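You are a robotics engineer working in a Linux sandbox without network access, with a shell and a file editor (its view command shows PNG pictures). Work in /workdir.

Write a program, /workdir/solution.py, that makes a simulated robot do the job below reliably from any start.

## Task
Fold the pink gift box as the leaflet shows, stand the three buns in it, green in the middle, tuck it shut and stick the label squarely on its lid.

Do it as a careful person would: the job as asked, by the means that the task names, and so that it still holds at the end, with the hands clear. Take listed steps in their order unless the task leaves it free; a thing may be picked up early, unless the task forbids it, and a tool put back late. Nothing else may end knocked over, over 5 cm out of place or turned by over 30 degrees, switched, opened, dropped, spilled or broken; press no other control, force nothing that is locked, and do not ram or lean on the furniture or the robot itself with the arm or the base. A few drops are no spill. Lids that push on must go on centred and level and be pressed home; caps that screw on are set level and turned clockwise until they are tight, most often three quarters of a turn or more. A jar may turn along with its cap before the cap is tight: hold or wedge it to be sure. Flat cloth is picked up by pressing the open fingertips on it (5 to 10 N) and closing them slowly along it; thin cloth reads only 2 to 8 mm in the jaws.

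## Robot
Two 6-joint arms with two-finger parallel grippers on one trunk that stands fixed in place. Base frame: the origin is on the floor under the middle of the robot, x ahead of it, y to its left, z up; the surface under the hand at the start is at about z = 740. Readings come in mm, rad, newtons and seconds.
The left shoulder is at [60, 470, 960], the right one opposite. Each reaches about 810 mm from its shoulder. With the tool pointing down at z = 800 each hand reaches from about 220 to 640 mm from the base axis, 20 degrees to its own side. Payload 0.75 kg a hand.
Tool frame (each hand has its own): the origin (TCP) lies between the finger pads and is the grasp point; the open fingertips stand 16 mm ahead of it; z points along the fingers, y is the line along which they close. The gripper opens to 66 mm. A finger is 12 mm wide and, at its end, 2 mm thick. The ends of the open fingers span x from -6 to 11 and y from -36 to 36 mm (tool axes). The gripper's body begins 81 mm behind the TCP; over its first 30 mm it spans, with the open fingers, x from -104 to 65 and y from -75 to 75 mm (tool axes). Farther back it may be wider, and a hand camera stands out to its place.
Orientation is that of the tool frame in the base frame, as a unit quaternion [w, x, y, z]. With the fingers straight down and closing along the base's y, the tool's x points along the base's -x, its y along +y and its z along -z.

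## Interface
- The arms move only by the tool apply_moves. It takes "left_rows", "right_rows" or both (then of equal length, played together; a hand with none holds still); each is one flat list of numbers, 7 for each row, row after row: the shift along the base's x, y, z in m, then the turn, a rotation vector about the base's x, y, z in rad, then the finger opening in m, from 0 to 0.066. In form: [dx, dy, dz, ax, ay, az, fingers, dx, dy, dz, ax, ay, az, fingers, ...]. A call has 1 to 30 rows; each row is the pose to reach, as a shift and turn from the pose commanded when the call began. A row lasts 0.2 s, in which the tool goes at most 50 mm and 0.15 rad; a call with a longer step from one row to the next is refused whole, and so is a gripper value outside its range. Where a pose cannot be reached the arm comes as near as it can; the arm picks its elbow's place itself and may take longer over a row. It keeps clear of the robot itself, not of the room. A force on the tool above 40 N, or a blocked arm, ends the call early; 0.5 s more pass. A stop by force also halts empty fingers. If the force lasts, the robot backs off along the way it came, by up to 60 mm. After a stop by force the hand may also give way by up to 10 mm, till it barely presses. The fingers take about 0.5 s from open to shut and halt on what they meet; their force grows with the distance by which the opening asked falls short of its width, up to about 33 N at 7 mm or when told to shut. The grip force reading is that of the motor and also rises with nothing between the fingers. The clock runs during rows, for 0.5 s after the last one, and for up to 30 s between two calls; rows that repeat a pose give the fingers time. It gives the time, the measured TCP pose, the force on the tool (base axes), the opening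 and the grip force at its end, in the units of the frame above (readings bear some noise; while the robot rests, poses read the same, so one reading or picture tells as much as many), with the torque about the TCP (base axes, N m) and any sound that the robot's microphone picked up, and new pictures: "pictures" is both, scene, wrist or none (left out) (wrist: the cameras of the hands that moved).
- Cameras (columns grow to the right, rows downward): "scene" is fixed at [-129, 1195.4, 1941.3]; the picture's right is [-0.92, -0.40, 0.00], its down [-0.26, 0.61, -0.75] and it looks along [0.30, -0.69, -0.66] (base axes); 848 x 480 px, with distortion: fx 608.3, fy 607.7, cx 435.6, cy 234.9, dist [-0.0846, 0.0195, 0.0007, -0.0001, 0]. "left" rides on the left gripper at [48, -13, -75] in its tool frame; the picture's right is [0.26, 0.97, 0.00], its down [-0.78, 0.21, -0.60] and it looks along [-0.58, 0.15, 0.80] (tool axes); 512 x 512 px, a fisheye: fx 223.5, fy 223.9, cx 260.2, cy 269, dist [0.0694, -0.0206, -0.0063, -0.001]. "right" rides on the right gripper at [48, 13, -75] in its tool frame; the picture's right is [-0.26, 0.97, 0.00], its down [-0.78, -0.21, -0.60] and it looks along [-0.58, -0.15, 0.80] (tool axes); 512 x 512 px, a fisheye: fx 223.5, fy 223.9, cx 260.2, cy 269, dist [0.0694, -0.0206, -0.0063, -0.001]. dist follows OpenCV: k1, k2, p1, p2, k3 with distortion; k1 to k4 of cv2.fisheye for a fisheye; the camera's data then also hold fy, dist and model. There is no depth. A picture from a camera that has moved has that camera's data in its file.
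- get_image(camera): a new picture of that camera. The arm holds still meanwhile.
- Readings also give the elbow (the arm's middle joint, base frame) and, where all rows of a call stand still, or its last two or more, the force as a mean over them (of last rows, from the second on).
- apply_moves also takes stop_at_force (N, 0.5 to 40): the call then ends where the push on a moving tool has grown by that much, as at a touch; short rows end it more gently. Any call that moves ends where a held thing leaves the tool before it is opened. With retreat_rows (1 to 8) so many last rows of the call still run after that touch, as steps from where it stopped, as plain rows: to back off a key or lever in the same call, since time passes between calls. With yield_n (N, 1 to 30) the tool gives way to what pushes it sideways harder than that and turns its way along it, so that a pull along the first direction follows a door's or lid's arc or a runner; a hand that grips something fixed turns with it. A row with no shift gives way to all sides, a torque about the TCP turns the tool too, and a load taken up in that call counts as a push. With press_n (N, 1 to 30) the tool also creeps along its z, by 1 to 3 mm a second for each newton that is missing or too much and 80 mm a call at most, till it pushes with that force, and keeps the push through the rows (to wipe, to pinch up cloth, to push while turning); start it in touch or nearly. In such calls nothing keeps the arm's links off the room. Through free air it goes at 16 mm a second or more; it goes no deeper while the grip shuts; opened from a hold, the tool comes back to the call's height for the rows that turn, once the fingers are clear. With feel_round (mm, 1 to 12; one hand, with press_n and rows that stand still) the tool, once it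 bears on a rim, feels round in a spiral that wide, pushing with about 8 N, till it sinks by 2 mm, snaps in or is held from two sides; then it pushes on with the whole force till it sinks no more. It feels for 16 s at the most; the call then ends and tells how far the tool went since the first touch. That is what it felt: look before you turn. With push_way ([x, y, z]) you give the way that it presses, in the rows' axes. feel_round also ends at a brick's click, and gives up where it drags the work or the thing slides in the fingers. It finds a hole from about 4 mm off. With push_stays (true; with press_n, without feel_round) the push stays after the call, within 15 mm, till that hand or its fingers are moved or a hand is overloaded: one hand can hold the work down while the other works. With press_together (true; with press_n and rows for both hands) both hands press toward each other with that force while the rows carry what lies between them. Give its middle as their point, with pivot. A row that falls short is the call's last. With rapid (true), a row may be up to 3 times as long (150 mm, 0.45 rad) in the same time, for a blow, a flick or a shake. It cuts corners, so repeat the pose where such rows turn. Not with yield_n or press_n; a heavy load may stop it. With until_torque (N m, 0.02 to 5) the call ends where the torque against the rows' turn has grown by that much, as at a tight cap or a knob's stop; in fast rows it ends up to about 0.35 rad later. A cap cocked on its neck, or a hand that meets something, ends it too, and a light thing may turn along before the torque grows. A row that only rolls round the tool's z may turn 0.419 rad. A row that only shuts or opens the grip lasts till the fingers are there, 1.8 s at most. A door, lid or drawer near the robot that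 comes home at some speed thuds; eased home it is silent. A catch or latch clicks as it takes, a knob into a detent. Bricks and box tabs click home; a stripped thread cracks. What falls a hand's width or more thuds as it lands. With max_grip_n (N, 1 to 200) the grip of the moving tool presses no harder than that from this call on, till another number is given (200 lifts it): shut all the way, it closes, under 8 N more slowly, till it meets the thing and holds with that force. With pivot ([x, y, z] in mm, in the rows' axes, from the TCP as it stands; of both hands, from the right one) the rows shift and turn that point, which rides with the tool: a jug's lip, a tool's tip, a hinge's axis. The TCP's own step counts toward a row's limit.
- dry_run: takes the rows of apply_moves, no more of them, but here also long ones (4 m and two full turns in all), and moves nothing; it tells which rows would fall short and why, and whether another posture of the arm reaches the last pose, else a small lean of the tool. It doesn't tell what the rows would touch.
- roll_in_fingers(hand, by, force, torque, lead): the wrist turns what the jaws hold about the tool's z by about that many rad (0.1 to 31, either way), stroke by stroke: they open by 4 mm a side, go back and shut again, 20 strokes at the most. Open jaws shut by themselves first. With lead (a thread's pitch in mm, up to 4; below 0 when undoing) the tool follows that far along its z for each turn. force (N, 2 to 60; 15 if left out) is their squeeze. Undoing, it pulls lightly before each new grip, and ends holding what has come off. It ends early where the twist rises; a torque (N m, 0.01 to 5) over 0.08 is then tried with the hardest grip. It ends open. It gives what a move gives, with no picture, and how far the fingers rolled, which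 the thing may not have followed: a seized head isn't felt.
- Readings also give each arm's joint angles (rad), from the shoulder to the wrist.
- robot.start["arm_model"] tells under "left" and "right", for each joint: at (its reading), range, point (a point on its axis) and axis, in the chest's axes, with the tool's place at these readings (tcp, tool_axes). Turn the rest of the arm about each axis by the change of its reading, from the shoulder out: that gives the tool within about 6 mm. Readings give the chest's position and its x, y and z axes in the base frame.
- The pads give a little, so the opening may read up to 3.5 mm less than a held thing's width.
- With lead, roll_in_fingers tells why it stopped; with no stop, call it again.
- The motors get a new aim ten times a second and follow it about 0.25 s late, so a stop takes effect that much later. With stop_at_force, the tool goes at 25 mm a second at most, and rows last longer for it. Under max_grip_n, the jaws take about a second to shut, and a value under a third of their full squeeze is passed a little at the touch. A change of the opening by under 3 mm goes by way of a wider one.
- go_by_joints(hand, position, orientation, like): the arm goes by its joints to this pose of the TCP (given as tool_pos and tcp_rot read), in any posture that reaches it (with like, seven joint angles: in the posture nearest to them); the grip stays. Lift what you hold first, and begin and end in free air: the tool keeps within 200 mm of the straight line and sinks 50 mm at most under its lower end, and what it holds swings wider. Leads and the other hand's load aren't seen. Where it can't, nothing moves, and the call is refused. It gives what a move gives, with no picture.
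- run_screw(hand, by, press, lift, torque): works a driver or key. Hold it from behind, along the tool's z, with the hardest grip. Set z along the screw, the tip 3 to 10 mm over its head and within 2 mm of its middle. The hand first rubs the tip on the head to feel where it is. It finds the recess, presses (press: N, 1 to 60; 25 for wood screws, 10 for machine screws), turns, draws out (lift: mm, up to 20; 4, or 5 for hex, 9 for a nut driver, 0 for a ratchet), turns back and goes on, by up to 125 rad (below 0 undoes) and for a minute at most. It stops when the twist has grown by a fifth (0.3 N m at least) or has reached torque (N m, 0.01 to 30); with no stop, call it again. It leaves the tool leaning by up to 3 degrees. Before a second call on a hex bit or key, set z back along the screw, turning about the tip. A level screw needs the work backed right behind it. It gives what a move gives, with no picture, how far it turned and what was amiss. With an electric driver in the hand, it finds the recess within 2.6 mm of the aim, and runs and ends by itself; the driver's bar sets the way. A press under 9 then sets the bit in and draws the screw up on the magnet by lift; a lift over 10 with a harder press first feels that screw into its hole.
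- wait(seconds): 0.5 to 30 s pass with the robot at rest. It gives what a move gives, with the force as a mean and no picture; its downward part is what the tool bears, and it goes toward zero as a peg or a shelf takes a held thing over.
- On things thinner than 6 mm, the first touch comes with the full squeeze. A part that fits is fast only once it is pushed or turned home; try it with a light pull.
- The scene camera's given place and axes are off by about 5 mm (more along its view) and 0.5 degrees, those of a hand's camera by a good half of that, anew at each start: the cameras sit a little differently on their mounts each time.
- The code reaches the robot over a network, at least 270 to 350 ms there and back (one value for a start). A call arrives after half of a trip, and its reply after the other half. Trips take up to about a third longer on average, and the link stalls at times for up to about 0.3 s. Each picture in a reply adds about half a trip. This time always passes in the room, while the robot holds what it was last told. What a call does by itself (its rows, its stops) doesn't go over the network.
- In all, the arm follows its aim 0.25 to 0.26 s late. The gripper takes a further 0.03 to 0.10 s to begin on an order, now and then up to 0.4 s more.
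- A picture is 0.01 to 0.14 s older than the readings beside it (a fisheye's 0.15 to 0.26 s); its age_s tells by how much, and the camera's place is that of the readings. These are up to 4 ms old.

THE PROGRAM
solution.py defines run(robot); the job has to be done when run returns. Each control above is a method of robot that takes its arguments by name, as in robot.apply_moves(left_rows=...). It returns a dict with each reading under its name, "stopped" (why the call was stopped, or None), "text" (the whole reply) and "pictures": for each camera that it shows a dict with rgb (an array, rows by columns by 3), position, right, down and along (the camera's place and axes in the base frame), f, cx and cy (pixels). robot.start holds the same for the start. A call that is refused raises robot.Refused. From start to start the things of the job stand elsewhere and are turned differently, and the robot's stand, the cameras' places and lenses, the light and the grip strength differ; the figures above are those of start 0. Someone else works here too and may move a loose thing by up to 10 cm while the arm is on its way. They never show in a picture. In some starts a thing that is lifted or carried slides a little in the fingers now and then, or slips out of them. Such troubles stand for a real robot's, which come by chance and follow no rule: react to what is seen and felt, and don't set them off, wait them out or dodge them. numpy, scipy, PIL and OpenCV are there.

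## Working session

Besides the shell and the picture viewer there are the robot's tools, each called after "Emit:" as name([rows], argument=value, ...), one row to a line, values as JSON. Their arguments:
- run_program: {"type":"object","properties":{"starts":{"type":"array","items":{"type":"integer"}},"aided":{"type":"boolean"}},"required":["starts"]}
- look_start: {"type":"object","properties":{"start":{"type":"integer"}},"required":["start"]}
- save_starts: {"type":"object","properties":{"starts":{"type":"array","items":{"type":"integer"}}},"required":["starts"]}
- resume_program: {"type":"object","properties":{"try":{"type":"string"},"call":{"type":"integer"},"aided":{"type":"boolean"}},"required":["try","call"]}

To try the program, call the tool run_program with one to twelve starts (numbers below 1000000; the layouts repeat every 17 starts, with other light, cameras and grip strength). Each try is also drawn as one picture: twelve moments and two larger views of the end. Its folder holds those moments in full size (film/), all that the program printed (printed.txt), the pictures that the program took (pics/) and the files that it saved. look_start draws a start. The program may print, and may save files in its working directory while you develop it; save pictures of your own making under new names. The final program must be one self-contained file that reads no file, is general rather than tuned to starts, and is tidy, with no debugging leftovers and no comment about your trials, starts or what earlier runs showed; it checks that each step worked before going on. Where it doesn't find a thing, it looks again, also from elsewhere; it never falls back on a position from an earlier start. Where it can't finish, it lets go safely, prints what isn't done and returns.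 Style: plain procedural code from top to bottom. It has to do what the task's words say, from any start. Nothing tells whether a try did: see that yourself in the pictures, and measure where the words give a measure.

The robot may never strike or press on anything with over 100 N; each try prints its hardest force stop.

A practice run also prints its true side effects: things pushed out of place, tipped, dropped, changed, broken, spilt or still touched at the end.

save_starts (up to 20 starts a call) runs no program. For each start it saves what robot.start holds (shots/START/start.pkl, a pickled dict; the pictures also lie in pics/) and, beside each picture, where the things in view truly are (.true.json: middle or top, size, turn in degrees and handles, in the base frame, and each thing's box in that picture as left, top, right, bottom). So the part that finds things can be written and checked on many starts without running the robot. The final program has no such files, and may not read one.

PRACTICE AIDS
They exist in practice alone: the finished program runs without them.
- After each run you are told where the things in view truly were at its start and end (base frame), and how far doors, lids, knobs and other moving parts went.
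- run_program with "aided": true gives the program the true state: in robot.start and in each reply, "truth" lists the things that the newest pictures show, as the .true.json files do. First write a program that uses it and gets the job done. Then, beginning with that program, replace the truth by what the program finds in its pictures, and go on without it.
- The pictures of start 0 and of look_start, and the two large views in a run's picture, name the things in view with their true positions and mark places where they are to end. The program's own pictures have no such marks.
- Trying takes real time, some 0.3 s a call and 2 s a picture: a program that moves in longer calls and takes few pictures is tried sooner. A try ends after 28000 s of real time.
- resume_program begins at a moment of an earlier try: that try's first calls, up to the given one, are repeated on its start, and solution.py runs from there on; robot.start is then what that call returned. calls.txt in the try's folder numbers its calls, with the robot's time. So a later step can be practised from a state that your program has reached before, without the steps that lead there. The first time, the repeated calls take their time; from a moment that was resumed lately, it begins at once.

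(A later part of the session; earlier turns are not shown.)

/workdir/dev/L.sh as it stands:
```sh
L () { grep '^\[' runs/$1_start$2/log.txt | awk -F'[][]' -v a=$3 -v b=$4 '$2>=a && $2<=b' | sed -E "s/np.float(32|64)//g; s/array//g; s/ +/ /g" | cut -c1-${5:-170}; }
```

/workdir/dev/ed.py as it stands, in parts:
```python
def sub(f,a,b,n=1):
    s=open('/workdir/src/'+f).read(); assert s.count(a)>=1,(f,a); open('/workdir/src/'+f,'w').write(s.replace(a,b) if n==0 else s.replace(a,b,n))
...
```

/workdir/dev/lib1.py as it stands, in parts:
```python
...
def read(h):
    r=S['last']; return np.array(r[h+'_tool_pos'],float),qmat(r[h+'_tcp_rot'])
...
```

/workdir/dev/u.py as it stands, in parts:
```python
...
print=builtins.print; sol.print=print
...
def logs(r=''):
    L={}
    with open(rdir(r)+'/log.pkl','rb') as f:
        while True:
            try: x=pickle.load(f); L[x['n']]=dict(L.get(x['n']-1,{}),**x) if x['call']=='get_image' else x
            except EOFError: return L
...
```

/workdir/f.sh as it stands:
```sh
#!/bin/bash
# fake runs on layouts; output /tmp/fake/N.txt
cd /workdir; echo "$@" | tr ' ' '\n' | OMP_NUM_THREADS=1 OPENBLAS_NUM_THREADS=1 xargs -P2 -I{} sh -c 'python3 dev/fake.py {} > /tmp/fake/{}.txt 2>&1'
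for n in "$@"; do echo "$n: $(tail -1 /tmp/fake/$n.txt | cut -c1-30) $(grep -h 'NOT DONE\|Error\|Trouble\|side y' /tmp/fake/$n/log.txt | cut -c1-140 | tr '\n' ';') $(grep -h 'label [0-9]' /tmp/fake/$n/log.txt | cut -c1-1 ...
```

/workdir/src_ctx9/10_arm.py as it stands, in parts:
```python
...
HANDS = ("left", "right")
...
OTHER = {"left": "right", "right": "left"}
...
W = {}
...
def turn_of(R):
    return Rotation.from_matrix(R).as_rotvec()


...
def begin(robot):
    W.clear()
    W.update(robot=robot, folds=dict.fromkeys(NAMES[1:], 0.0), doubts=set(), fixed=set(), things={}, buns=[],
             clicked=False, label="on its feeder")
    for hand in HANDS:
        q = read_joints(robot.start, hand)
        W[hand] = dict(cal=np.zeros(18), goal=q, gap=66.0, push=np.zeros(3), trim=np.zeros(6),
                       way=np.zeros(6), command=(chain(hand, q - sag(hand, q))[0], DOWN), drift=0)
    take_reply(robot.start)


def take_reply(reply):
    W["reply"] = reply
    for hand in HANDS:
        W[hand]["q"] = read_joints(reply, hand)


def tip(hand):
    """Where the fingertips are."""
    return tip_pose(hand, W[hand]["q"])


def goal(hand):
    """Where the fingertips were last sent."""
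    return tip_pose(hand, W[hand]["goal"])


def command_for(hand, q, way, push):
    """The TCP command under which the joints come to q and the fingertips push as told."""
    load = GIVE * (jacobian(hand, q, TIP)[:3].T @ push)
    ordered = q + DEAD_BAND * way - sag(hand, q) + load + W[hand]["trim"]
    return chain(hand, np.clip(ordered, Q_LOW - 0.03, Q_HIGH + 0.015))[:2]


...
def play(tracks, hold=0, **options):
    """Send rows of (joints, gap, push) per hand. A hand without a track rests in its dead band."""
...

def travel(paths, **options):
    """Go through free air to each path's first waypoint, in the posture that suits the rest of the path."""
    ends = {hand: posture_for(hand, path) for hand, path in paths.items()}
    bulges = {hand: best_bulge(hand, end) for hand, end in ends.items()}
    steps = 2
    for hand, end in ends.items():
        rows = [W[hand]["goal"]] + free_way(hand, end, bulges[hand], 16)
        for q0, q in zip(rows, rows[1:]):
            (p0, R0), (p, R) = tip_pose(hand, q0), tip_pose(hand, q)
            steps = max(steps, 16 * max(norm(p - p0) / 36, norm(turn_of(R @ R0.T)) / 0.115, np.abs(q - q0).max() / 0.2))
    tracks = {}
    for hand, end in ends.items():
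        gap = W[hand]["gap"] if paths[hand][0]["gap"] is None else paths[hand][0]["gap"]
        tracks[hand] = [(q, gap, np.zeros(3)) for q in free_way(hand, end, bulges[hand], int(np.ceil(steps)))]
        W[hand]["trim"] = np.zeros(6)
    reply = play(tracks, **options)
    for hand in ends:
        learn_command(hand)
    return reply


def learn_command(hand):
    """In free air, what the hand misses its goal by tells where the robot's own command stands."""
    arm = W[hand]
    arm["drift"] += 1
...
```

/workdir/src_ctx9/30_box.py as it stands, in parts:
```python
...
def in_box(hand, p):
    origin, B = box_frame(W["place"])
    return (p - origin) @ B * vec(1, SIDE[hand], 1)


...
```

```bash
cd /workdir && . dev/L.sh; L 071 20 184 222 170; echo; L 071 30 204 240 170; echo;  L 071 19 296 330 170
```

```text
[185] pried l miss -5.9 -5.6 -5.0 F -5.9 5.6 8.4 g 36.4 | 372 -44 741 h0 t0 
[187] see l 1 q0.84 [375 -47 0] err [-0.1 0.2 0.1] s2.2 LIW=-2/1~3 RIW=90/95~0
[189] see l 2 q0.90 [375 -47 0] err [-0.4 0.2 0. ] s0.6 LIW=-1/nan~3 RIW=90/95~0
[194] pried l miss -6.3 -6.4 -4.6 F -6.1 4.7 10.1 g 36.4 | 372 -46 741 h0 t0 
[196] see l 1 q0.84 [376 -48 0] err [-0.1 0.1 0.3] s2.1 LIW=-0/0~3 RIW=90/95~0
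[198] see l 2 q0.88 [375 -48 -1] err [-0.7 0.2 0.1] s0.6 LIW=-0/nan~3 RIW=90/95~0
[203] pried l miss -5.8 -6.0 -5.2 F -6.1 5.1 12.1 g 35.9 | 373 -46 741 h0 t0 
[205] see l 1 q0.83 [376 -48 -1] err [-1.4 -0.1 0.2] s2.1 LIW=-0/0~3 RIW=90/95~0
[207] see l 2 q0.88 [375 -49 -1] err [-1.5 -0.4 0.1] s0.6 LIW=1/nan~3 RIW=90/95~0
[207] Trouble: the left inner wall stands at 1 degrees
[216] see l 1 q0.87 [372 -46 -1] err [-0.8 0.3 -0.1] s0.6 
[218] see l 2 q0.87 [372 -46 -1] err [-0.7 0.5 -0.1] s0.5 

[204] see l 1 q0.80 [377 -48 0] err [-0.3 -0. -0. ] s2.2 LIW=-1/0~4
[206] see l 2 q0.87 [377 -48 -1] err [-0.9 0.3 -0.1] s0.6 LIW=-1/nan~3
[211] pried l miss -5.5 -6.6 -4.6 F -6.1 4.9 10.7 g 36.1 | 372 -45 741 h0 t0 
[213] see l 1 q0.84 [378 -50 -1] err [-0. -0.7 0.1] s2.0 LIW=-0/1~3
[215] see l 2 q0.88 [378 -50 -1] err [-0.6 -0.6 -0.1] s0.6 LIW=-0/nan~3
[220] pried l miss -4.0 -5.8 -4.7 F -5.9 4.2 11.7 g 36.5 | 373 -46 741 h-1 t0 
[222] see l 1 q0.84 [380 -51 -1] err [ 0.5 -0.6 0.5] s1.8 LIW=1/1~3
[224] see l 2 q0.87 [378 -51 -2] err [-1.4 -0.5 -0.1] s0.6 LIW=1/nan~3
[224] Trouble: the left inner wall stands at 1 degrees
[233] see l 1 q0.84 [374 -47 -2] err [-1.6 0.7 0.3] s0.7 
[235] see l 2 q0.86 [374 -47 -2] err [-1.5 0.7 0.1] s0.5 

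[296] see l 1 q0.87 [374 -45 0] err [ 0.5 -0.5 0.3] s1.8 LIW=1/1~3
[298] see l 2 q0.91 [373 -45 0] err [-0.1 -0.5 -0.1] s0.6 LIW=1/1~3
[303] pried l miss -4.4 -4.5 -5.2 F -7.1 4.9 11.8 g 36.2 | 375 -45 741 h0 t0 
[305] see l 1 q0.85 [375 -46 0] err [ 0.1 -0.6 -0.1] s1.9 LIW=1/1~3
[307] see l 2 q0.90 [374 -45 0] err [-0.6 -0. -0.3] s0.6 LIW=1/1~3
[312] pried l miss -5.0 -5.1 -5.2 F -7.0 4.9 13.7 g 35.6 | 376 -46 741 h0 t0 
[314] see l 1 q0.85 [376 -47 -1] err [ 0.4 0.4 -0.1] s2.0 LIW=1/1~3
[316] see l 2 q0.91 [376 -47 -1] err [ 0.3 0.5 -0.2] s0.6 LIW=1/1~3
[316] Trouble: the left inner wall stands at 1 degrees
[325] see r 1 q0.86 [373 -45 -1] err [ 0.3 -0.9 -0. ] s0.6 
[327] see r 2 q0.83 [373 -45 -1] err [ 0.3 -0.9 -0. ] s0.5 
[327] tight travel right ((4.243756755915022), (0, 0, 0)) 70.83146507324082 2.547806121070291
```

```bash
cd /workdir && for d in runs/07[01]_* runs/06[3-9]_*; do n=$(grep -c pried $d/log.txt); [ $n -gt 0 ] && echo "${d:5} $(grep pried $d/log.txt | awk '{printf "%s%s ", $3, $13}')"; done 2>/dev/null; cat dev/im.py
```

```text
071_start19 l37.5 l46.7 r36.5 r36.5 r54.5 l38.6 l36.2 l35.6 l54.3 
071_start20 l55.1 l47.3 r56.7 l36.4 l36.4 l35.9 l54.9 
071_start21 l54.8 l46.8 r55.4 l55.2 
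071_start22 l54.9 l47.9 r56.8 l35.9 l35.7 l56.8 
071_start23 l56.2 l45.2 r54.7 l36.5 l35.3 l56.6 
071_start24 l55.7 l47.3 r55.9 l36.5 l35.6 l56.8 
071_start25 l57.0 l47.6 r55.3 l56.6 
071_start27 l37.4 l55.2 l47.8 r55.2 l54.7 
071_start28 l54.9 l47.1 r56.7 l36.0 l56.4 
071_start30 l55.5 l47.7 r55.9 l36.9 l36.1 l36.5 l57.2 
071_start32 l54.9 l46.8 r57.1 l36.1 l35.8 l56.6 
071_start33 l37.9 l55.0 l45.1 r55.2 l36.7 l36.0 l56.4 
063_start10 l55.9 l47.5 r54.8 l55.4 
063_start13 l57.0 l47.5 r55.1 l55.5 
063_start14 l55.9 l47.5 r55.0 l55.0 
063_start15 l55.1 l47.2 r55.4 l56.5 
063_start16 l57.1 l47.9 r56.4 l56.4 
063_start2 l55.7 l47.1 r55.0 l37.7 l56.4 
063_start3 l55.4 l46.9 r55.4 l55.1 
063_start4 l55.0 l46.7 r56.3 l54.7 
063_start5 l56.8 l47.2 r55.2 l55.2 
063_start7 l55.7 l46.9 r56.4 l55.3 
063_start8 l55.0 l46.9 r53.2 l56.1 
066_start10 l55.1 l47.5 r54.8 l55.1 
066_start11 l55.2 l46.8 r55.7 l54.0 
066_start14 l55.0 l47.3 r55.2 l55.0 
066_start17 l55.4 l46.4 r54.2 l54.5 
066_start18 l55.4 l47.6 r55.4 
066_start26 l55.9 l47.2 r55.2 l55.0 
066_start29 l56.9 l47.3 r56.3 l55.4 
from u import *
L=logs(sys.argv[1]); ns=[int(a) for a in sys.argv[2:]]
I=[(n,L[n]['pictures'][c]['rgb']) for n in L if (n in ns or not ns and L[n]['call']=='get_image') for c in L[n]['pictures']]
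sheet([i for _,i in I],3,names=[n for n,_ in I])
```

```bash
cd /workdir && cat dev/u.py | head -30; cat > dev/pr.py <<'E'
from u import *
import re
np.set_printoptions(precision=2, suppress=True, linewidth=200)
for run in sys.argv[2:]:
    d = glob.glob('/workdir/runs/%s' % run)[0]
    L = logs(run)
    ns = [(int(m.group(1)), m.group(2)) for m in re.finditer(r'\[(\d+)\] pried (.)', open(d + '/log.txt').read())]
    for n, h in eval('ns[%s]' % sys.argv[1]):
        hand = dict(l='left', r='right')[h]
        for k in range(n - 3, n + 1):
            x = L[k]; a = x['arms'][hand]; W[hand] = a; W['place'] = x['place']
            print(run, k, a['q'], 'tip', in_box(hand, tip(hand)[0]).round(1), 'miss', (in_box(hand, tip(hand)[0]) - in_box(hand, goal(hand)[0])).round(1), 'rot', np.degrees(turn_of(tip(hand)[1] @ goal(hand)[1].T)).round(1), x[hand + '_finger_gap'], a['drift'])
E
cd dev; python3 pr.py 3:4 066_start10 066_start14 071_start21; python3 pr.py 3::3 071_start20
```

```text
import pickle, glob, sys
from PIL import Image, ImageDraw
from sol import *
import sol, builtins
print=builtins.print; sol.print=print
W['balance'] = dict(left=np.float32(1), right=np.float32(1), scene=np.float32(1))
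def rdir(r): return r if '/' in str(r) else sorted(glob.glob('/workdir/runs/%s*'%r))[-1]
def logs(r=''):
    L={}
    with open(rdir(r)+'/log.pkl','rb') as f:
        while True:
            try: x=pickle.load(f); L[x['n']]=dict(L.get(x['n']-1,{}),**x) if x['call']=='get_image' else x
            except EOFError: return L
def usemark(r,name): W.update(pickle.load(open(rdir(r)+'/mark_%s.pkl'%name,'rb'))[0])
def sheet(ims,cols=3,path='/workdir/pics/a.png',size=None,names=None):
    ims=[i if isinstance(i,Image.Image) else Image.fromarray(np.ascontiguousarray(i)) for i in ims]
    if size: ims=[i.resize((size,int(size*i.height/i.width)),Image.BICUBIC) for i in ims]
    w=max(i.width for i in ims); h=max(i.height for i in ims); cols=min(cols,len(ims))
    S=Image.new('RGB',(w*cols,h*((len(ims)+cols-1)//cols)))
    for k,i in enumerate(ims):
        S.paste(i,(w*(k%cols),h*(k//cols)))
        if names: ImageDraw.Draw(S).text((w*(k%cols)+3,h*(k//cols)+2),str(names[k]),fill=(255,255,0))
    S.save(path)
066_start10 195 [ 0.76  0.48  1.82  0.08  0.85 -2.42] tip [-11.5 200.6  44.6] miss [ 2.5 -1.   2.1] rot [0.1 0.2 0.6] 57.0 3
066_start10 196 [ 0.76  0.55  1.84  0.08  0.76 -2.44] tip [-12.6 202.3  11. ] miss [1.4 0.7 0.5] rot [ 0.3  0.1 -0. ] 57.0 3
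066_start10 197 [ 0.79  0.6   1.79  0.03  0.8  -2.37] tip [-16.1 194.1   2.2] miss [-2.1 -1.4  1.1] rot [ 0.2  0.2 -0.2] 57.5 3
066_start10 198 [ 0.99  1.03  1.03 -0.37  1.79 -2.09] tip [-15.9 185.   22.7] miss [-1.9 -3.2  1.2] rot [-0.2  0.1 -0.2] 55.1 3
066_start14 182 [ 0.79  0.49  1.8   0.05  0.85 -2.45] tip [-13.6 200.6  44.3] miss [ 0.4 -1.   1.8] rot [0.3 0.5 0.3] 57.0 3
066_start14 183 [ 0.79  0.56  1.81  0.06  0.77 -2.46] tip [-13.3 201.6  12. ] miss [0.7 0.  1.5] rot [0.3 0.4 0.2] 57.0 3
066_start14 184 [ 0.82  0.6   1.77  0.01  0.79 -2.4 ] tip [-16.3 193.8   1. ] miss [-2.3 -1.7 -0.1] rot [-0.1  0.1 -0.4] 57.6 3
066_start14 185 [ 1.02  1.05  1.   -0.39  1.79 -2.12] tip [-15.9 185.3  21.3] miss [-1.9 -2.9 -0.2] rot [-0.5  0.  -0.5] 55.0 3
071_start21 193 [ 0.8   0.48  1.82  0.07  0.75 -2.36] tip [-14.7 201.4  43.8] miss [-0.7 -0.3  1.3] rot [0.2 0.4 0.1] 57.0 5
071_start21 194 [ 0.8   0.56  1.83  0.08  0.66 -2.37] tip [-14.  200.9  11. ] miss [-0.  -0.7  0.5] rot [-0.   0.  -0.1] 57.0 5
071_start21 195 [ 0.83  0.61  1.77  0.03  0.7  -2.31] tip [-15.7 193.6   1.9] miss [-1.7 -1.9  0.8] rot [-0.   0.3 -0.4] 57.6 5
071_start21 196 [ 1.    0.94  1.16 -0.32  1.53 -2.01] tip [-15.5 188.1  19.8] miss [-1.5 -2.2  1. ] rot [-0.3 -0.1 -0.2] 55.2 5
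071_start20 182 [ 0.79  0.48  1.79  0.08  0.82 -2.48] tip [-12.9 196.3  50. ] miss [ 1.1 -5.3  7.5] rot [-0.   0.9 -0.5] 56.9 30
071_start20 183 [ 0.79  0.55  1.81  0.08  0.74 -2.49] tip [-13.  198.5  16.5] miss [ 1.  -3.1  6. ] rot [ 0.3  0.7 -0.7] 56.9 30
071_start20 184 [ 0.84  0.61  1.76  0.04  0.76 -2.42] tip [-20.8 183.5   4.2] miss [ -6.8 -12.    3.1] rot [-0.4  0.6 -1.7] 56.9 30
071_start20 185 [ 1.    0.96  1.14 -0.32  1.58 -2.14] tip [-19.9 184.7  13.8] miss [-5.9 -5.6 -5. ] rot [-0.   1.8 -0.9] 36.4 30
071_start20 226 [ 0.79  0.49  1.8   0.07  0.8  -2.49] tip [-14.3 199.6  45.4] miss [-0.3 -2.   2.9] rot [ 0.   0.3 -0. ] 56.4 40
071_start20 227 [ 0.78  0.56  1.81  0.09  0.72 -2.51] tip [-13.7 201.5  12.6] miss [ 0.3 -0.1  2.1] rot [-0.2  0.3 -0.1] 56.4 40
071_start20 228 [ 0.82  0.61  1.76  0.02  0.75 -2.43] tip [-16.  194.5   1.5] miss [-2.  -1.1  0.4] rot [ 0.1  0.2 -0.4] 57.2 40
071_start20 229 [ 0.99  0.95  1.15 -0.34  1.58 -2.14] tip [-16.  188.9  19.3] miss [-2.  -1.4  0.6] rot [ 0.2  0.5 -0.2] 54.9 40
```

```bash
cd /workdir/dev && cat > dr.py <<'E'
from u import *
np.set_printoptions(precision=1, suppress=True, linewidth=200)
L = logs(sys.argv[1]); hand = sys.argv[2]; a0, b0 = int(sys.argv[3]), int(sys.argv[4]); s = ''
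for k in range(a0, b0):
    x = L[k]
    if x['call'] != 'apply_moves': continue
    a = x['arms'][hand]; W[hand] = a; q0 = L[k - 1]['arms'][hand]['q']
    if np.abs(a['q'] - q0).max() < 0.01: continue
    print(k, 'F' if q0[4] * a['q'][4] < 0 else ' ', tip(hand)[0] - goal(hand)[0], 'z%d' % tip(hand)[0][2], a['drift'], 'push' if a['push'].any() else '', x['stopped'] or '')
E
python3 dr.py 071_start20 left 100 184
```

```text
100   [ 1.4 -0.8 -0.3] z851 23  
101 F [ 0.   0.7 -0.4] z864 23  
103   [-0.7 -1.3 -0.7] z854 24  
105   [-0.  -0.6 -0.1] z844 25  
107   [-0.7 -0.4 -0.3] z743 26 push 
108   [-0.9 -0.3 -0.2] z743 26 push 
138   [-0.1  0.  -0.8] z853 26  
139 F [-0.7 -0.5 -0.1] z882 26  
140   [0.3 0.6 1.9] z846 26  
142   [ 0.4 -1.4 -0.2] z786 27  
143   [ 1.4 -1.1 -0.3] z789 27 push 
166   [ 1.  -6.5  9.9] z861 27  
167 F [ 0.2 -5.   6.9] z966 27  
179   [ 2.4 -3.   8.1] z873 28  
181   [ 1.1 -5.3  7.5] z789 29  
183   [ 1.  -3.1  6. ] z756 30  
```

```bash
cd /workdir/dev && . ./L.sh; cd ..; L 071 20 142 168 200; cd dev; python3 - <<'E'
from u import *
np.set_printoptions(precision=1, suppress=True, linewidth=200)
L = logs('071_start20')
for k in range(142,168):
    x=L[k]; a=x['arms']['left']; W['left']=a
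    if x['call']=='apply_moves': print(k, tip('left')[0]-goal('left')[0], x['left_ft_force'], a['command'][0], a['push'], a['way'], x['left_finger_gap'])
print(L[166]['text'][:600])
E
grep -n '^16[56]\|^14[34]' /workdir/runs/071_start20/calls.txt | cut -c1-400
```

```text
[142] deep l miss 0.4 -1.4 -0.2 F -3.0 1.2 1.4 g 2.1 | 368 46 742 h1 t1 FW=88 LLW=-1 L=-0 RFE=84 RIW=18
[143] held l miss 1.4 -1.2 -0.3 F 3.1 -1.8 4.0 g 2.1 | 369 46 742 h1 t0 BW=88
[145] see r 1 q0.86 [371 44 1] err [-0.6 -0.7 0.4] s0.7 BW=88/88~1
[145] MARK right_lifted call 145 t 425.2 real 401
[147] deep r miss -1.2 -2.3 0.3 F -3.6 4.4 5.4 g 24.7 | 367 47 741 h0 t0 FW=86 RBE=89 RFE=89 RIW=63 ROW=89 RWT=98
[148] apply_moves {'stopped': 'stopped in row 6 (right hand): the held thing left the tool; the commanded pose is now the measured one', 'stopped in row 6 (right hand)': 'the held thing left the tool;
[150] apply_moves {'stopped': 'stopped in row 3 (right hand): the held thing left the tool; the commanded pose is now the measured one', 'stopped in row 3 (right hand)': 'the held thing left the tool;
[152] pinched r miss -4.2 0.8 -3.7 F -1.9 -0.9 14.7 g 8.6 | 366 45 742 h1 t0 RIW=101 RWT=80
[153] apply_moves {'heard': 'click'}
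[155] stroked r miss -0.4 1.5 2.7 F -1.4 1.6 22.5 g 8.8 | 366 44 742 h1 t0 LBE=-1
[157] see r 1 q0.72 [367 42 1] err [-2.1 -2. 0.2] s1.0 RBE=79/89~3 ROW=92/90~1 RIW=99/98~5
[163] tab r miss -1.9 -0.3 -0.3 F 1.0 0.1 17.7 g 0.0 | 366 45 742 h1 t0 RIW=94 ROW=90 RWT=85
[165] see r 1 q0.75 [368 42 0] err [-1.3 -1.4 -0.1] s0.9 RBE=79/89~3
[167] MARK right call 167 t 478.2 real 450
142 [ 0.4 -1.4 -0.2] [-3.0, 1.2, 1.4] [440.9 145.6 805.7] [0. 0. 0.] [ 1.  1. -1.  1.  1. -1.] 2.1
143 [ 1.4 -1.1 -0.3] [3.1, -1.8, 4.0] [416.2 150.1 804.6] [ 0.  0. -6.] [ 1. -1.  1.  1.  1. -1.] 2.1
144 [ 1.2 -1.1 -0.2] [-0.8, -0.1, 6.0] [418.1 151.5 801. ] [ 0.  0. -6.] [0. 0. 0. 0. 0. 0.] 2.1
146 [ 1.1 -1.1 -0.3] [-0.2, -1.1, 6.7] [418.1 151.5 801. ] [ 0.  0. -6.] [0. 0. 0. 0. 0. 0.] 2.1
147 [ 1.  -1.  -0.3] [-0.6, -0.3, 5.7] [418.1 151.5 801. ] [ 0.  0. -6.] [0. 0. 0. 0. 0. 0.] 2.1
148 [ 1.2 -0.2 -0.3] [-2.4, 0.3, 0.2] [418.1 151.5 801. ] [ 0.  0. -6.] [0. 0. 0. 0. 0. 0.] 2.1
149 [ 0.3 -1.1 -0.1] [-0.8, -0.5, 0.0] [418.1 151.5 801. ] [ 0.  0. -6.] [0. 0. 0. 0. 0. 0.] 2.1
150 [-0.7 -2.1  0.1] [-0.9, 0.9, 0.8] [418.1 151.5 801. ] [ 0.  0. -6.] [0. 0. 0. 0. 0. 0.] 2.1
151 [-1.7 -2.5  0.2] [-0.8, -0.7, -1.0] [418.1 151.5 801. ] [ 0.  0. -6.] [0. 0. 0. 0. 0. 0.] 2.1
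152 [-1.6 -2.4  0.1] [-2.2, -0.7, 0.4] [418.1 151.5 801. ] [ 0.  0. -6.] [0. 0. 0. 0. 0. 0.] 2.1
153 [-1.8 -2.7  0.5] [-0.1, -0.3, -0.1] [418.1 151.5 801. ] [ 0.  0. -6.] [0. 0. 0. 0. 0. 0.] 2.1
154 [-1.3 -2.7  0.7] [-0.7, 0.6, 0.7] [418.1 151.5 801. ] [ 0.  0. -6.] [0. 0. 0. 0. 0. 0.] 2.1
155 [-2.  -3.5  0.4] [-1.3, 0.3, -1.2] [418.1 151.5 801. ] [ 0.  0. -6.] [0. 0. 0. 0. 0. 0.] 2.1
156 [-1.8 -3.4  0.4] [-1.2, -0.5, -0.1] [418.1 151.5 801. ] [ 0.  0. -6.] [0. 0. 0. 0. 0. 0.] 2.1
158 [-1.6 -3.2  0.4] [-0.1, -1.0, 0.2] [418.1 151.5 801. ] [ 0.  0. -6.] [0. 0. 0. 0. 0. 0.] 2.1
159 [-1.6 -3.1  0.4] [0.4, -0.4, 0.2] [418.1 151.5 801. ] [ 0.  0. -6.] [0. 0. 0. 0. 0. 0.] 2.1
160 [-1.5 -3.1  0.4] [-0.3, 0.2, 0.1] [418.1 151.5 801. ] [ 0.  0. -6.] [0. 0. 0. 0. 0. 0.] 2.1
161 [-1.5 -3.1  0.4] [-0.8, -0.2, 0.1] [418.1 151.5 801. ] [ 0.  0. -6.] [0. 0. 0. 0. 0. 0.] 2.1
162 [-1.5 -3.1  0.4] [-0.8, 0.3, 0.8] [418.1 151.5 801. ] [ 0.  0. -6.] [0. 0. 0. 0. 0. 0.] 2.1
163 [-1.4 -2.9  0.2] [-0.7, -1.0, -0.5] [418.1 151.5 801. ] [ 0.  0. -6.] [0. 0. 0. 0. 0. 0.] 2.1
164 [-1.4 -2.9  0.2] [0.8, -0.3, -0.3] [418.1 151.5 801. ] [ 0.  0. -6.] [0. 0. 0. 0. 0. 0.] 2.1
166 [ 1.  -6.5  9.9] [3.8, -1.7, -2.8] [419.1 212.3 875. ] [0. 0. 0.] [-1. -1.  1. -1. -1.  1.] 40.0
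167 [ 0.2 -5.   6.9] [-2.9, 0.9, -1.6] [302.8 372.  977.7] [0. 0. 0.] [-1.  1. -1.  1.  1. -1.] 66.0
time_s: 471.3
left_tool_pos: [417.1, 205.5, 872.1]
left_tcp_rot: [0.32, 0.647, 0.614, -0.32]
left_ft_force: [3.8, -1.7, -2.8]
left_torque: [0.04, -0.07, 0.05]
left_finger_gap: 40.0
left_grip_force: 0.1
left_joint angles: [0.279, 0.407, 0.0, 1.995, -1.88, -0.96, 0.895]
left_elbow: [226.9, 422.0, 1212.0]
right_tool_pos: [356.3, -61.0, 842.7]
right_tcp_rot: [-0.006, 0.995, -0.023, 0.092]
right_ft_force: [2.3, 3.4, -0.6]
right_torque: [-0.07, 0.04, -0.01]
right_finger_gap: 29.9
right_grip_force: 0.1
right_joint angles: [1.004, 0.59, 0.0, 1.456, -0.182, 0.997, -2.0]
right_elbow: [175.9, -287.0, 117
143:143 421.9 s apply_moves
144:144 425.2 s apply_moves
165:165 468.4 s get_image
166:166 471.3 s apply_moves
```

```bash
cd /workdir/dev && cat > so.py <<'E'
from u import *
import re
np.set_printoptions(precision=1, suppress=True, linewidth=200)
for d in sorted(glob.glob('/workdir/runs/%s*' % sys.argv[1])):
    L = logs(d); marks = [(int(m.group(1)), m.group(2)) for m in re.finditer(r'\[(\d+)\] MARK (\w+)', open(d + '/log.txt').read())]
    out = []
    for k, x in L.items():
        if x['call'] != 'apply_moves': continue
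        why = x['stopped'] or ' '.join(key for key in x if 'out of reach' in key)
        if not why: continue
        hand = 'left' if 'left hand' in why else 'right'; o = OTHER[hand]
        ph = ([m for n, m in marks if n < k] or ['-'])[-1]
        out.append('%d:%s:%s%s' % (k, ph[:7], hand[0], 'H' if 'held' in why else 'R' if 'reach' in why else 'F') + ('(%d>%d)' % (L[k-1][o + '_ft_force'][2], x[o + '_ft_force'][2]) if x['arms'][o]['push'].any() else ''))
    print(d[18:], ' '.join(out))
E
python3 so.py 071; python3 so.py 066; python3 so.py 063
```

```text
start19 62:clear:lH(17>3) 244:right_l:rH(8>2) 360:left_li:lH(14>2) 362:left_li:lH(2>0) 378:left_li:rR
start20 148:right_l:rH(5>0) 150:right_l:rH(0>0) 411:lid:rH
start21 150:right_l:rH(7>0) 152:right_l:rH(1>0) 167:right_l:lR 218:left_li:lH(17>3) 236:left_li:rR 416:tuck:rH
start22 153:right_l:rH(6>0)
start23 150:right_l:rH(6>0) 152:right_l:rH(0>0) 178:right:rR 238:left_li:lH(14>4) 239:left_li:lH(4>2) 257:left_li:rR 409:lid:rH(0>0)
start24 162:right_l:rH(6>0) 164:right_l:rH(0>0)
start25 224:left_li:lH(13>5) 226:left_li:lH(1>0) 239:left_li:rR
start27 210:left_li:lH(15>4) 212:left_li:lH(0>0) 230:left_li:rR
start28 175:right_l:rH(4>0) 238:left_li:lH(14>1) 253:left_li:rR 259:left_li:rR
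start30 168:right_l:rH(6>0) 170:right_l:rH(0>0) 267:left_li:lH(16>4) 278:left_li:rR
start32 169:right_l:rH(7>0) 239:left_li:lH(15>3) 253:left_li:rR
start33 174:right_l:rH(4>2) 176:right_l:rH(0>0) 409:lid:rH
start10 163:right_l:rH(6>0) 303:left:lH
start11 400:lid:rH
start14 150:right_l:rH(6>0) 211:left_li:lH(15>3) 212:left_li:lH(3>0) 213:left_li:lH(0>-1)
start17 
start18 
start26 147:right_l:rH(5>0) 211:left_li:lH(15>2) 212:left_li:lH(2>1) 255:left:lF
start29 165:right_l:rH(6>1) 167:right_l:rH(0>1)
start5 
start10 168:right_l:rH(6>1) 270:left:lH 271:left:lH 429:lid:rH(-2>1)
start11 22:survey:lH
start13 164:right_l:rH(5>0) 166:right_l:rH(0>0) 226:left_li:lH(15>2) 228:left_li:lH(0>1)
start14 151:right_l:rH(8>0) 152:right_l:rH(0>0) 153:right_l:rH(0>0) 217:left_li:lH(15>2) 219:left_li:lH(0>2)
start15 170:right_l:rH(6>1) 233:left_li:lH(14>2) 235:left_li:lH(1>0) 404:lid:rH
start16 208:right_l:rH(6>1) 273:left_li:lH(14>5) 275:left_li:lH(1>2)
start2 400:lid:rH
start3 
start4 162:right_l:rH(6>1) 164:right_l:rH(0>0) 224:left_li:lH(15>3)
start5 226:left_li:lH(15>3) 228:left_li:lH(1>0) 291:left:lH
start7 184:right_l:rH(7>2) 185:right_l:rH(2>0) 187:right_l:rH(-1>0) 251:left_li:lH(14>6) 407:lid:rH
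start8 222:right_l:rH(7>0) 283:left_li:lH(14>1) 455:lid:rH(0>0)
```

```bash
cd /workdir && cat > /tmp/e.py <<'E'
import sys; sys.path.insert(0,'/workdir/dev')
from ed import *
f='/workdir/src/10_arm.py'
sub(f,'''        take_reply(reply)
        W["clicked"] |=''','''        options.pop("max_grip_n", None)
        take_reply(reply)
        W["clicked"] |=''')
sub(f,'''        for hand in HANDS:
            if why and hand + "_rows" in rows:
                arm = W[hand]
                arm.update(drift=0, trim=np.zeros(6))
                arm["command"] = command_for(hand, arm["q"], np.zeros(6), np.zeros(3))
                if not loose:
                    arm.update(goal=arm["q"], way=np.zeros(6), push=np.zeros(3))
''','''        if why:
            # A stop sets the commands of both arms to where they stand, so a holding hand must press anew.
            tracks = {hand: tracks.get(hand, []) for hand in HANDS}
            for hand in HANDS:
                arm = W[hand]
                arm.update(drift=0, trim=np.zeros(6))
                arm["command"] = command_for(hand, arm["q"], np.zeros(6), np.zeros(3))
                if not loose:
                    arm.update(goal=arm["q"], way=np.zeros(6), push=np.zeros(3))
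''')
sub(f,'''def travel(paths, **options):''','''def travel(paths, again=2, **options):''')
sub(f,'''    reply = play(tracks, **options)
    for hand in ends:
''','''    try:
        reply = play(tracks, **options)
    except Trouble:
        # An arm that halts where its wrist is stretched can go on from there.
        if not again or W["reply"]["stopped"] or min(abs(W[hand]["q"][4]) for hand in ends) > 0.15:
            raise
        return travel(paths, again - 1, **options)
    for hand in ends:
''')
E
cat dev/ed.py; python3 /tmp/e.py; ./b.sh all.py; ./f.sh 0 7; cp /tmp/fake/0.txt /tmp/fake0_before.txt; head -c 2500 /tmp/fake/0.txt; grep -n 'pictures=' src/[1-7]*.py
```

```text
def sub(f,a,b,n=1):
    s=open('/workdir/src/'+f).read(); assert s.count(a)>=1,(f,a); open('/workdir/src/'+f,'w').write(s.replace(a,b) if n==0 else s.replace(a,b,n))
def between(f,a,b,new):
    s=open('/workdir/src/'+f).read(); i=s.index(a); j=s.index(b,i) if b else len(s); open('/workdir/src/'+f,'w').write(s[:i]+new+s[j:])
0: fake ok 286 calls 873 s [326.  [9] side y [372.  45.   0.]; [261] label 52 
7: fake ok 297 calls 894 s [326.  [9] side y [372.  45.   0.]; [272] label 34 
  45 pry:22<fold_front_wall:6 13 rows: hands 13 (10 cam/eye)
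  46 pry:27<fold_front_wall:6 5 rows: hands 14 (1 cam/eye)
  69 raise_back_wall:8<fold_back_wall:7 16 rows: l LBE -3 (7 f+)
  71 raise_back_wall:11<fold_back_wall:7 27 rows: r RLW 2 (26 cam)
  79 swing:1<crease_wall:4 6 rows: l table 4 (5 rail)
  81 swing:1<crease_wall:7 6 rows: l table 7 (0 rail)
  95 fold_ear:15<fold_ear:0 17 rows: r RIW 1 (11 eye)
  97 fold_ear:18<fold_ear:0 12 rows: r RBE 2 (2 f-); r RIW 2 (5 eye)
  99 fold_ear:15<fold_ear:0 17 rows: r plate 8 (4 rail); r RFE -4 (5 f-)
  101 fold_ear:18<fold_ear:0 12 rows: r RFE 1 (5 f+)
  103 lift_side:5<fold_side:19 26 rows: r RIW -6 (9 f-)
  107 square_walls:5<fold_side:23 21 rows: r FW -5 (8 f+)
  109 travel:15<grip_back_wall:1 35 rows: hands 10 (4 rail/cam)
  116 roll_side:27<lock_side:4 27 rows: r RIW -3 (7 f-); r lim 12 (7); r ROW 2 (20 f+); r RWT 3 (20 f+); r RFE -3 (26 f+); r RBE 0 (26 f+)
  117 roll_side:30<lock_side:4 4 rows: r RFE -4 (3 f+); r RBE -0 (3 f+); r RIW -2 (3 rail)
  118 roll_side:31<lock_side:4 3 rows: r RFE -3 (0 f+); r RBE -1 (2 f+); r ROW 2 (2 f+); r RIW -8 (2 rail)
  119 roll_side:32<lock_side:4 2 rows: r RFE -5 (1 f+); r RBE -1 (1 f+); r ROW 2 (1 f+); r RIW -9 (1 rail)
  120 roll_side:37<lock_side:4 8 rows: r RFE -5 (0 f+); r RBE -1 (0 f+); r ROW -3 (3 f+); r RIW -9 (0 rail)
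  123 press_tab:5<press_tab:0 4 rows: r ROW 1 (3 f+); r RWT -1 (3 f-); r RIW -1 (3 f-)
  124 press_tab:7<press_tab:0 5 rows: r ROW 1 (0 f+); r RWT -1 (0 f-); r RIW -1 (0 f-)
  129 carry_box:3<place_tray:4 4 rows: r RFE -2 (3 f-); r RBE 0 (3 f+); r ROW -5 (3 f+); r RWT -5 (3 f+); r RIW -5 (3 f-)
  130 carry_box:5<place_tray:4 9 rows: r RWT -7 (7 f+); r RIW -7 (7 f+); r RFE -2 (8 f-); r ROW -5 (8 f+); r RBE 1 (8 f+)
  143 fold_ear:15<fold_ear:0 17 rows: l LIW 1 (11 eye)
  145 fold_ear:18<fold_ear:0 12 rows: l LBE 2 (5 f-); l LIW 2 (5 eye)
  147 fold_ear:15<fold_ear:0 17 rows: l plate 8 (4 rail); l LFE -5 (5 f+)
  149 fold_ear:18<fold_ear:0 12 rows: l LFE 1 (4 f-)
  151 lift_side:5<fold_side:19 26 rows: l LIW -6 (9 f+)
  155 roll_side:27<lock_side:4 27 rows: l LIW -3 (7 f+); l lim 12 (7); l LOW 2 (20 f-); l LWT 3 (20 f-); l LFE -3 (26 f-); l LBE 0 (26 f-); hands 14 (26 rail/eye)
  156 roll_side:30<lock_side:4 4 rows: hands 15 (0 rail/eye); l LFE -4 (3 f-); l LBE -0 (3 f-); l LIW -2 (3 rail); l LOW 2 (3 f-)
  157 roll_side:31<lock_side:4 3 rows: l LFE -3 (0 f-); l LBE -1 (2 f-); l LOW 2 (2 f-); l LIW -8 (2 rail)
  158 roll_side:32<lock_side:4 2 rosrc/20_see.py:50:    return view_of(camera, dict(W["reply"], pictures=reply["pictures"]))
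src/20_see.py:234:                        for hand in HANDS}, hold=2, pictures="wrist")Traceback (most recent call last):
  File "/tmp/e.py", line 4, in <module>
    sub(f,'''        take_reply(reply)
    ~~~^^^^^^^^^^^^^^^^^^^^^^^^^^^^^^^
            W["clicked"] |=''','''        options.pop("max_grip_n", None)
            ^^^^^^^^^^^^^^^^^^^^^^^^^^^^^^^^^^^^^^^^^^^^^^^^^^^^^^^^^^^^^
            take_reply(reply)
            ^^^^^^^^^^^^^^^^^
            W["clicked"] |=''')
            ^^^^^^^^^^^^^^^^^^^
  File "/workdir/dev/ed.py", line 2, in sub
    s=open('/workdir/src/'+f).read(); assert s.count(a)>=1,(f,a); open('/workdir/src/'+f,'w').write(s.replace(a,b) if n==0 else s.replace(a,b,n))
      ~~~~^^^^^^^^^^^^^^^^^^^
FileNotFoundError: [Errno 2] No such file or directory: '/workdir/src//workdir/src/10_arm.py'
```

```bash
cd /workdir && cat src/60_lid.py src/70_label.py
```

```text
# ---------------------------------------------------------------- the lid

WINGS = ("left lid wing", "right lid wing")


def both_hands(waypoint, *steps):
    return {hand: [waypoint(hand, *step) for step in steps] for hand in HANDS}


def wing_pinch(hand, angle, gap=0, back=0):
    R = rz(angle) @ grip_axes(90, 60, 90)
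    point = vec(52.5, 92, 116) + rz(angle) @ vec(0, 21, 0) - back * R[:, 2]
    return with_folds(hand, {"left lid wing": angle}, at(hand, point, R, gap))


def wing_squeeze(hand, angle, out=0):
    """One finger behind the upright lid, the other on the wing's outside."""
    point = vec(52.5, 92 + out, 116) + rz(angle) @ vec(np.interp(angle, (30, 90), (3.5, 1.5)), 37, 0)
    R = grip_axes(90, 65, 90)
    gap = np.interp(angle, (95, 125), (66, 54)) - point[0]
    force = np.interp(angle, (45, 90, 140), (0, 1.6, 2.2)) * (out <= 0)
    return with_folds(hand, {"left lid wing": angle}, at(hand, point, R, gap, (0, -force, 0), -np.sign(R[0, 1])))


def bend_wings():
    arrive(both_hands(wing_pinch, (0, 50, 60), (0,), (45,), (88,)))
    W["doubts"] |= set(WINGS)
    move_both(both_hands(wing_pinch, (0, 50), (0,)), hold=3)
    where("left", "wings pinched"); where("right")  # DEV
    move_both(both_hands(wing_pinch, *zip(np.linspace(0, 88, 12))), hold=10)
    where("left", "wings bent"); where("right")  # DEV
    move_both(both_hands(wing_pinch, *zip(np.linspace(88, 48, 6)), (48, 30), (48, 30), (48, 30, 55)))
    W["folds"].update(dict.fromkeys(WINGS, 47))


def crease_wings(peak=142):
    start = min(W["folds"][wing] for wing in WINGS)
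    paths = both_hands(wing_squeeze, (start, 35), (start, 8), *zip(np.linspace(start, peak, 12)), (peak, -6))
    arrive(paths)
    W["doubts"] |= set(WINGS)
    move_both(paths, speed=40)
    where("left", "wings squeezed"); where("right")  # DEV
    rest(6)
    R = grip_axes(90, 65, 90)
    move_both({hand: [wing_squeeze(hand, a, 1) for a in np.linspace(peak, 100, 4)]
               + [at(hand, (27, y, 116), R, 66) for y in (100, 160)] for hand in HANDS}, speed=60)
    W["folds"].update(dict.fromkeys(WINGS, 87))


def flap_pinch(angle, gap=0, back=0):
    R = ry(-angle) @ grip_axes(90, 57, 90)
    point = vec(52.5 + angle / 15, 0, 158.5) + ry(-angle) @ vec(0, 0, 27) - back * R[:, 2]
    return with_folds("right", {"tuck flap": angle}, at("right", point, R, gap, -UP * (gap == 0) * angle / 20))


def bend_flap(peak=100):
    arrive({"right": [flap_pinch(0, 50, 60)] + [flap_pinch(a) for a in np.linspace(0, peak, 5)]})
    W["doubts"].add("tuck flap")
    move("right", flap_pinch(0, 50), flap_pinch(0), hold=3)
    where("right", "flap pinched")  # DEV
    move("right", *[flap_pinch(a) for a in np.linspace(0, peak, 12)], hold=5)
    where("right", "flap bent")  # DEV
    move("right", *[flap_pinch(a) for a in np.linspace(peak, 54, 6)], flap_pinch(54, 1), flap_pinch(54, 30), flap_pinch(54, 30),
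         flap_pinch(54, 30, 60))
    W["folds"]["tuck flap"] = 50


def lid_axes(lid, lean):
    return ry(-lean) @ grip_axes(90, max(32 - lid / 2, 4), 90)


def lid_cage(lid, flap, reach, more=0, off=0):
    """The right hand astride the lid's front corner: one fingertip on the tuck flap, one on the lid."""
    folds = {"back wall": 90, "lid": lid, "tuck flap": flap}
    R = lid_axes(lid, np.clip(lid + flap / 2 - 86, -6, 26))
    front = -np.sign(R[0, 1])
    (shift, P), L = panel_frame("tuck flap", folds), panel_frame("lid", folds)[1]
    point = shift + P @ vec(208.5 + reach, 0, -1.5)
    gap = ((point - vec(51.5, 0, 60)) @ L[:, 2] + 3 - max(flap - 85, 0) / 10) / max(front * R[:, 1] @ L[:, 2], 0.1)
    push = P[:, 2] * (max(flap - 52, 0) / 19 + more) + L[:, 2] * lid / 35
    return with_folds("right", folds, at("right", point - off * P[:, 2], R, np.clip(gap + max(40 - lid, 0), 0, 66), push * (off == 0), front))


def on_lid(lid, lean, gap, press=0, off=0):
    folds = {"back wall": 90, "lid": lid, "tuck flap": 100}
    (shift, P), R = panel_frame("lid", folds), lid_axes(lid, lean)
    return with_folds("right", folds, at("right", shift + P @ vec(176, 0, -1.5 - off), R, gap, P[:, 2] * press, np.sign(R[0, 1])))


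def back_stop(force=0, off=0):
    return at("left", (57 + off, 8, 48 + off), grip_axes(44, 58, 330), 0, (-force, 0, 0))


def tuck_flap():
    """Draw the lid down by its flap, curl the flap under, and lead it in behind the front wall."""
    def curl(steps, more, hold=0):
        move_both({"right": [lid_cage(*step, more) for step in steps],
                   "left": [back_stop(max(step[1] - 75, 0) / 18 + more) for step in steps]}, speed=40, hold=hold)
        where("right", "curl"); where("left")  # DEV

    lid, flap = W["folds"]["lid"], W["folds"]["tuck flap"]
    start, half_shut, curled, tucked = (lid, flap, 29), (max(lid, 49), flap + 16, 34), (49, 113, 35), (67, 111, 33)
    down = [lid_cage(*start, 0, off) for off in (20, 6)] + [lid_cage(*step) for step in np.linspace(start, half_shut, 8)]
    travel({"left": [back_stop(0, 30), back_stop()]})
    arrive({"right": down + [lid_cage(*tucked)]})
    move("left", back_stop())
    where("left", "stop")  # DEV
    W["doubts"] |= {"lid", "tuck flap"}
    move("right", *down[1:], speed=50)
    where("right", "lid down")  # DEV
    curl(np.linspace(half_shut, curled, 8), 0.3)
    # The soft arms give way to the flap; they push harder until they are as close together as they should be.
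    more = 0.3
    while more < 1 and sum(SIDE[hand] * (in_box(hand, tip(hand)[0]) - in_box(hand, goal(hand)[0]))[0] for hand in HANDS) > 3:
        more += 0.3
        curl([curled], more, 1)
    curl(np.linspace(curled, tucked, 5), more)
    gap = W["right"]["gap"]
    move_both({"right": [on_lid(a, lean, gap, 3) for a, lean in ((71, 16), (76, 5), (82, -3))], "left": [back_stop()]}, speed=40)


def press_lid():
    gap = W["right"]["gap"]
    move("right", on_lid(90, -5, gap, 3), on_lid(91, -5, gap, 5), speed=40)
    where("right", "shut")  # DEV
    rest(8)
    move("right", *[on_lid(90, -5, gap, 0, off) for off in (0, 10, 40, 100)], speed=50)
    W["folds"].update({"lid": 91, "tuck flap": 88})


def fold_lid():
    """Bend the tuck flap and both wings of the upright lid."""
    if max(W["folds"][wing] for wing in WINGS) < 20:
        centre_tray(28, 8)
    if W["folds"]["tuck flap"] < 35:
        park("left")
        bend_flap()
        locate("right")
        demand("tuck flap", 35)
    if min(W["folds"][wing] for wing in WINGS) < 30:
        bend_wings()
        locate_wings()
        for wing in WINGS:
            demand(wing, 30)
    if min(W["folds"][wing] for wing in WINGS) < 78:
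        crease_wings()
        locate_wings()
        for wing in WINGS:
            demand(wing, 78)


def locate_wings():
    for hand in HANDS:
        W["doubts"] = {hand + " lid wing"}
        locate(hand, 1)


def shut_lid():
    if W["folds"]["lid"] < 68:
        tuck_flap()
        press_lid()
        move("left", back_stop(0, 5), back_stop(0, 40), speed=50)
        park("left")
    elif W["folds"]["lid"] < 78:
        path = [on_lid(W["folds"]["lid"], -5, 0, 0, off) for off in (40, 4)]
        arrive({"right": path})
        move("right", path[1])
        press_lid()
    W["doubts"] = {"lid", "tuck flap"}
    locate("right")
    demand("lid", 78)
    W["folds"].update({"lid": 91, "tuck flap": 88})


# ---------------------------------------------------------------- the label
# A label's place is its middle and its heading: the way from its free end to its purple disc.

LABEL_Y = 39


def survey_label():
    """Find the label on its feeder, and keep the feeder as an obstacle."""
    for x, y in ((420, -350), (330, -380), (510, -350), (420, -460), (420, -240)):
        travel({"right": [over_table("right", x, y)]})
        found = find_label(look("right"), vec(x, y, LABEL_Z), np.eye(3), 220)
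        print("label", found)  # DEV
        if found:
            middle, heading = found
            W["things"]["feeder"] = np.array([np.r_[middle + rz(heading) @ vec(47.5 + u, v, z), 12] for z in (-11, -33, -55)
                                              for u in range(-50, 51, 20) for v in range(-50, 51, 20)])
            return np.r_[middle, heading]
    raise Trouble("the label is not seen on its feeder")


def at_label(label, u, z, lean, gap):
    """The right hand's lower fingertip at u along the label from its middle, z above it."""
    R = aim(label[3], lean, -90)
    return pose(label[:3] + rz(label[3]) @ vec(u, 0, z) + R[:, 1] * np.sign(R[2, 1]) * gap / 2, R, gap)


def best_lean(leans, path_for):
    """The first lean at which the right hand follows a path, clear of the robot's plate."""
    for lean in leans:
        path = path_for(lean)
        try:
            rows = plan({"right": path}, 100, {"right": posture_for("right", path)})["right"]
        except Trouble:
            continue
        if all(abs(q[4]) > 0.15 and clearance("right", q, np.zeros((1, 4)), gap) > 7 for q, gap, _ in rows):
            return lean
    raise Trouble("the label is out of reach")


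def peel_path(label, lean):
    """A finger goes under the label's free end and bends it up to the jaws' slant; then they shut."""
    rise = 13 * cos(lean)
    return [at_label(label, u, z, lean, gap) for u, z, gap in (
        (-46, 40, 28), (-44, 8, 28), (-40, -7, 28), (-31, -7, 28), (-27, rise - 6, 14), (-25, rise, 0), (-25, rise, 0),
        (-25, rise + 1, 0), (-16, 30, 0), (5, 80, 0))]


def pick_label():
    label = survey_label()
    lean = best_lean((52, 46, 40, 34, 28, 22, 58), lambda lean: peel_path(label, lean))
    travel({"right": peel_path(label, lean)})
    found = find_label(look("right"), label[:3], np.eye(3), 70)
    print("label", lean, found)  # DEV
    if not found or norm(found[0] - label[:3]) > 12:
        raise Trouble("the label is no longer where it was")
    path = peel_path(np.r_[found], lean)
    move("right", *path[1:3])
    settle("right", within=1.4)
    move("right", *path[3:], speed=22)
    tlabel("picked")  # DEV
    left_behind = find_label(look("right"), found[0], np.eye(3), 70)
    if left_behind and norm(left_behind[0] - found[0]) < 12:
        raise Trouble("the label has not come off its feeder")
    W["label"] = "in hand"


def label_place():
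    return np.r_[on_label("right", 0)["p"], W["place"][2]]


def on_label(hand, u, z=0, force=0, gap=0):
    """Fingertips over the label's place on the lid; the left hand leans out of the right one's way."""
    lean = 30 * (hand == "left")
    point = (2 + u, -LABEL_Y * SIDE[hand], 58.5 + u / 22 + z)
    return at(hand, point, ry(lean) @ grip_axes(90, lean, 175), gap, -force * UP)


def lay_path(place, lean, free):
    """The label's far edge meets the lid first; the rest is rolled down, and the finger peeled off it."""
    touch = vec(35 - free * sin(lean), free * cos(lean))
    steps = [touch + (0, 36), touch + (0, 7), touch + (0, 1)]
    steps += [touch + (vec(39 - free, 10) - touch) * part for part in ((0.38, 0.2), (0.67, 0.48), (0.88, 0.75), (1, 1))]
    return ([at_label(place, u, z, lean, 0) for u, z in steps]
            + [at_label(place, u - free, z, lean - less, 14) for u, z, less in ((39, 10, 0), (28, 10, 0), (18, 12, 5), (10, 30, 5))])


def lay_label():
    place = label_place()
    lean = best_lean((33, 27, 21, 15), lambda lean: lay_path(place, lean, 60))
    travel({"right": lay_path(place, lean, 60)})
    arrive({"left": [on_label("left", 80, 45, gap=66), on_label("left", 18)]})
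    p, R = tip("right")
    face = R[:, 1] * np.sign(R[2, 1])
    axes = np.c_[R[:, 2], np.cross(face, R[:, 2]), face]
    found = find_label(look("left"), p, axes, 80)
    if not found:
        move("left", on_label("left", 60, 75))
        found = find_label(look("left"), p, axes, 80)
    if not found:
        raise Trouble("the label is not seen between the fingers")
    along, aside, _ = (found[0] - p) @ axes @ rz(found[1])
    print("held", along, aside, found[1])  # DEV
    path = lay_path(place, lean, along + 35)
    for point in path:
        point["p"] = point["p"] - aside * rz(place[3])[:, 1]
        point["R"] = point["R"] @ turn(-np.radians(found[1]) * face @ R)
    move("right", path[1])
    settle("right")
    W["label"] = "laid"
    move("right", *path[2:7], speed=20)
    move("left", on_label("left", 40, 20), on_label("left", 18, 8))
    settle("left")
    move("left", on_label("left", 18), on_label("left", 18, 0, 5), speed=30)
    move("right", *path[7:], speed=20)
    tlabel("laid")  # DEV
    move("right", pose(path[-1]["p"] + vec(0, -60, 50)))
    move("left", on_label("left", 18), on_label("left", 18, 20))


def press_label():
    path = [on_label("right", u, z, force, 26) for u in np.linspace(29, -31, 7)
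            for z, force in ((7, 0), (1, 0), (0, 6), (0, 6), (1, 0), (7, 0))]
    park("left")
    arrive({"right": [on_label("right", 29, 20, 0, 26)] + path[:3]})
    settle("right", within=1.5)
    move("right", *path, on_label("right", -31, 60, 0, 66), speed=60)
    where("right", "pressed")  # DEV


def check_label():
    """See that the label lies squarely on its place."""
    place = label_place()
    for up in (60, 100):
        travel({"right": [on_label("right", 0, up, 0, 66)]})
        found = find_label(look("right"), place[:3], rz(place[3]), 100)
        print("label seen", found and (in_box("left", found[0]), found[1]))  # DEV
        if found:
            off = norm(found[0] - place[:3])
            if off > 8 or abs(found[1]) > 6:
                print("The label lies %.0f mm and %.0f degrees off its place." % (off, abs(found[1])))
            return
    raise Trouble("the label is not seen on the lid")


def stick_label():
    if W["label"] == "on its feeder":
        pick_label()
    if W["label"] == "in hand":
        locate("left", 1)
        park("left")
        lay_label()
    press_label()
    check_label()
    tlabel("end")  # DEV
```

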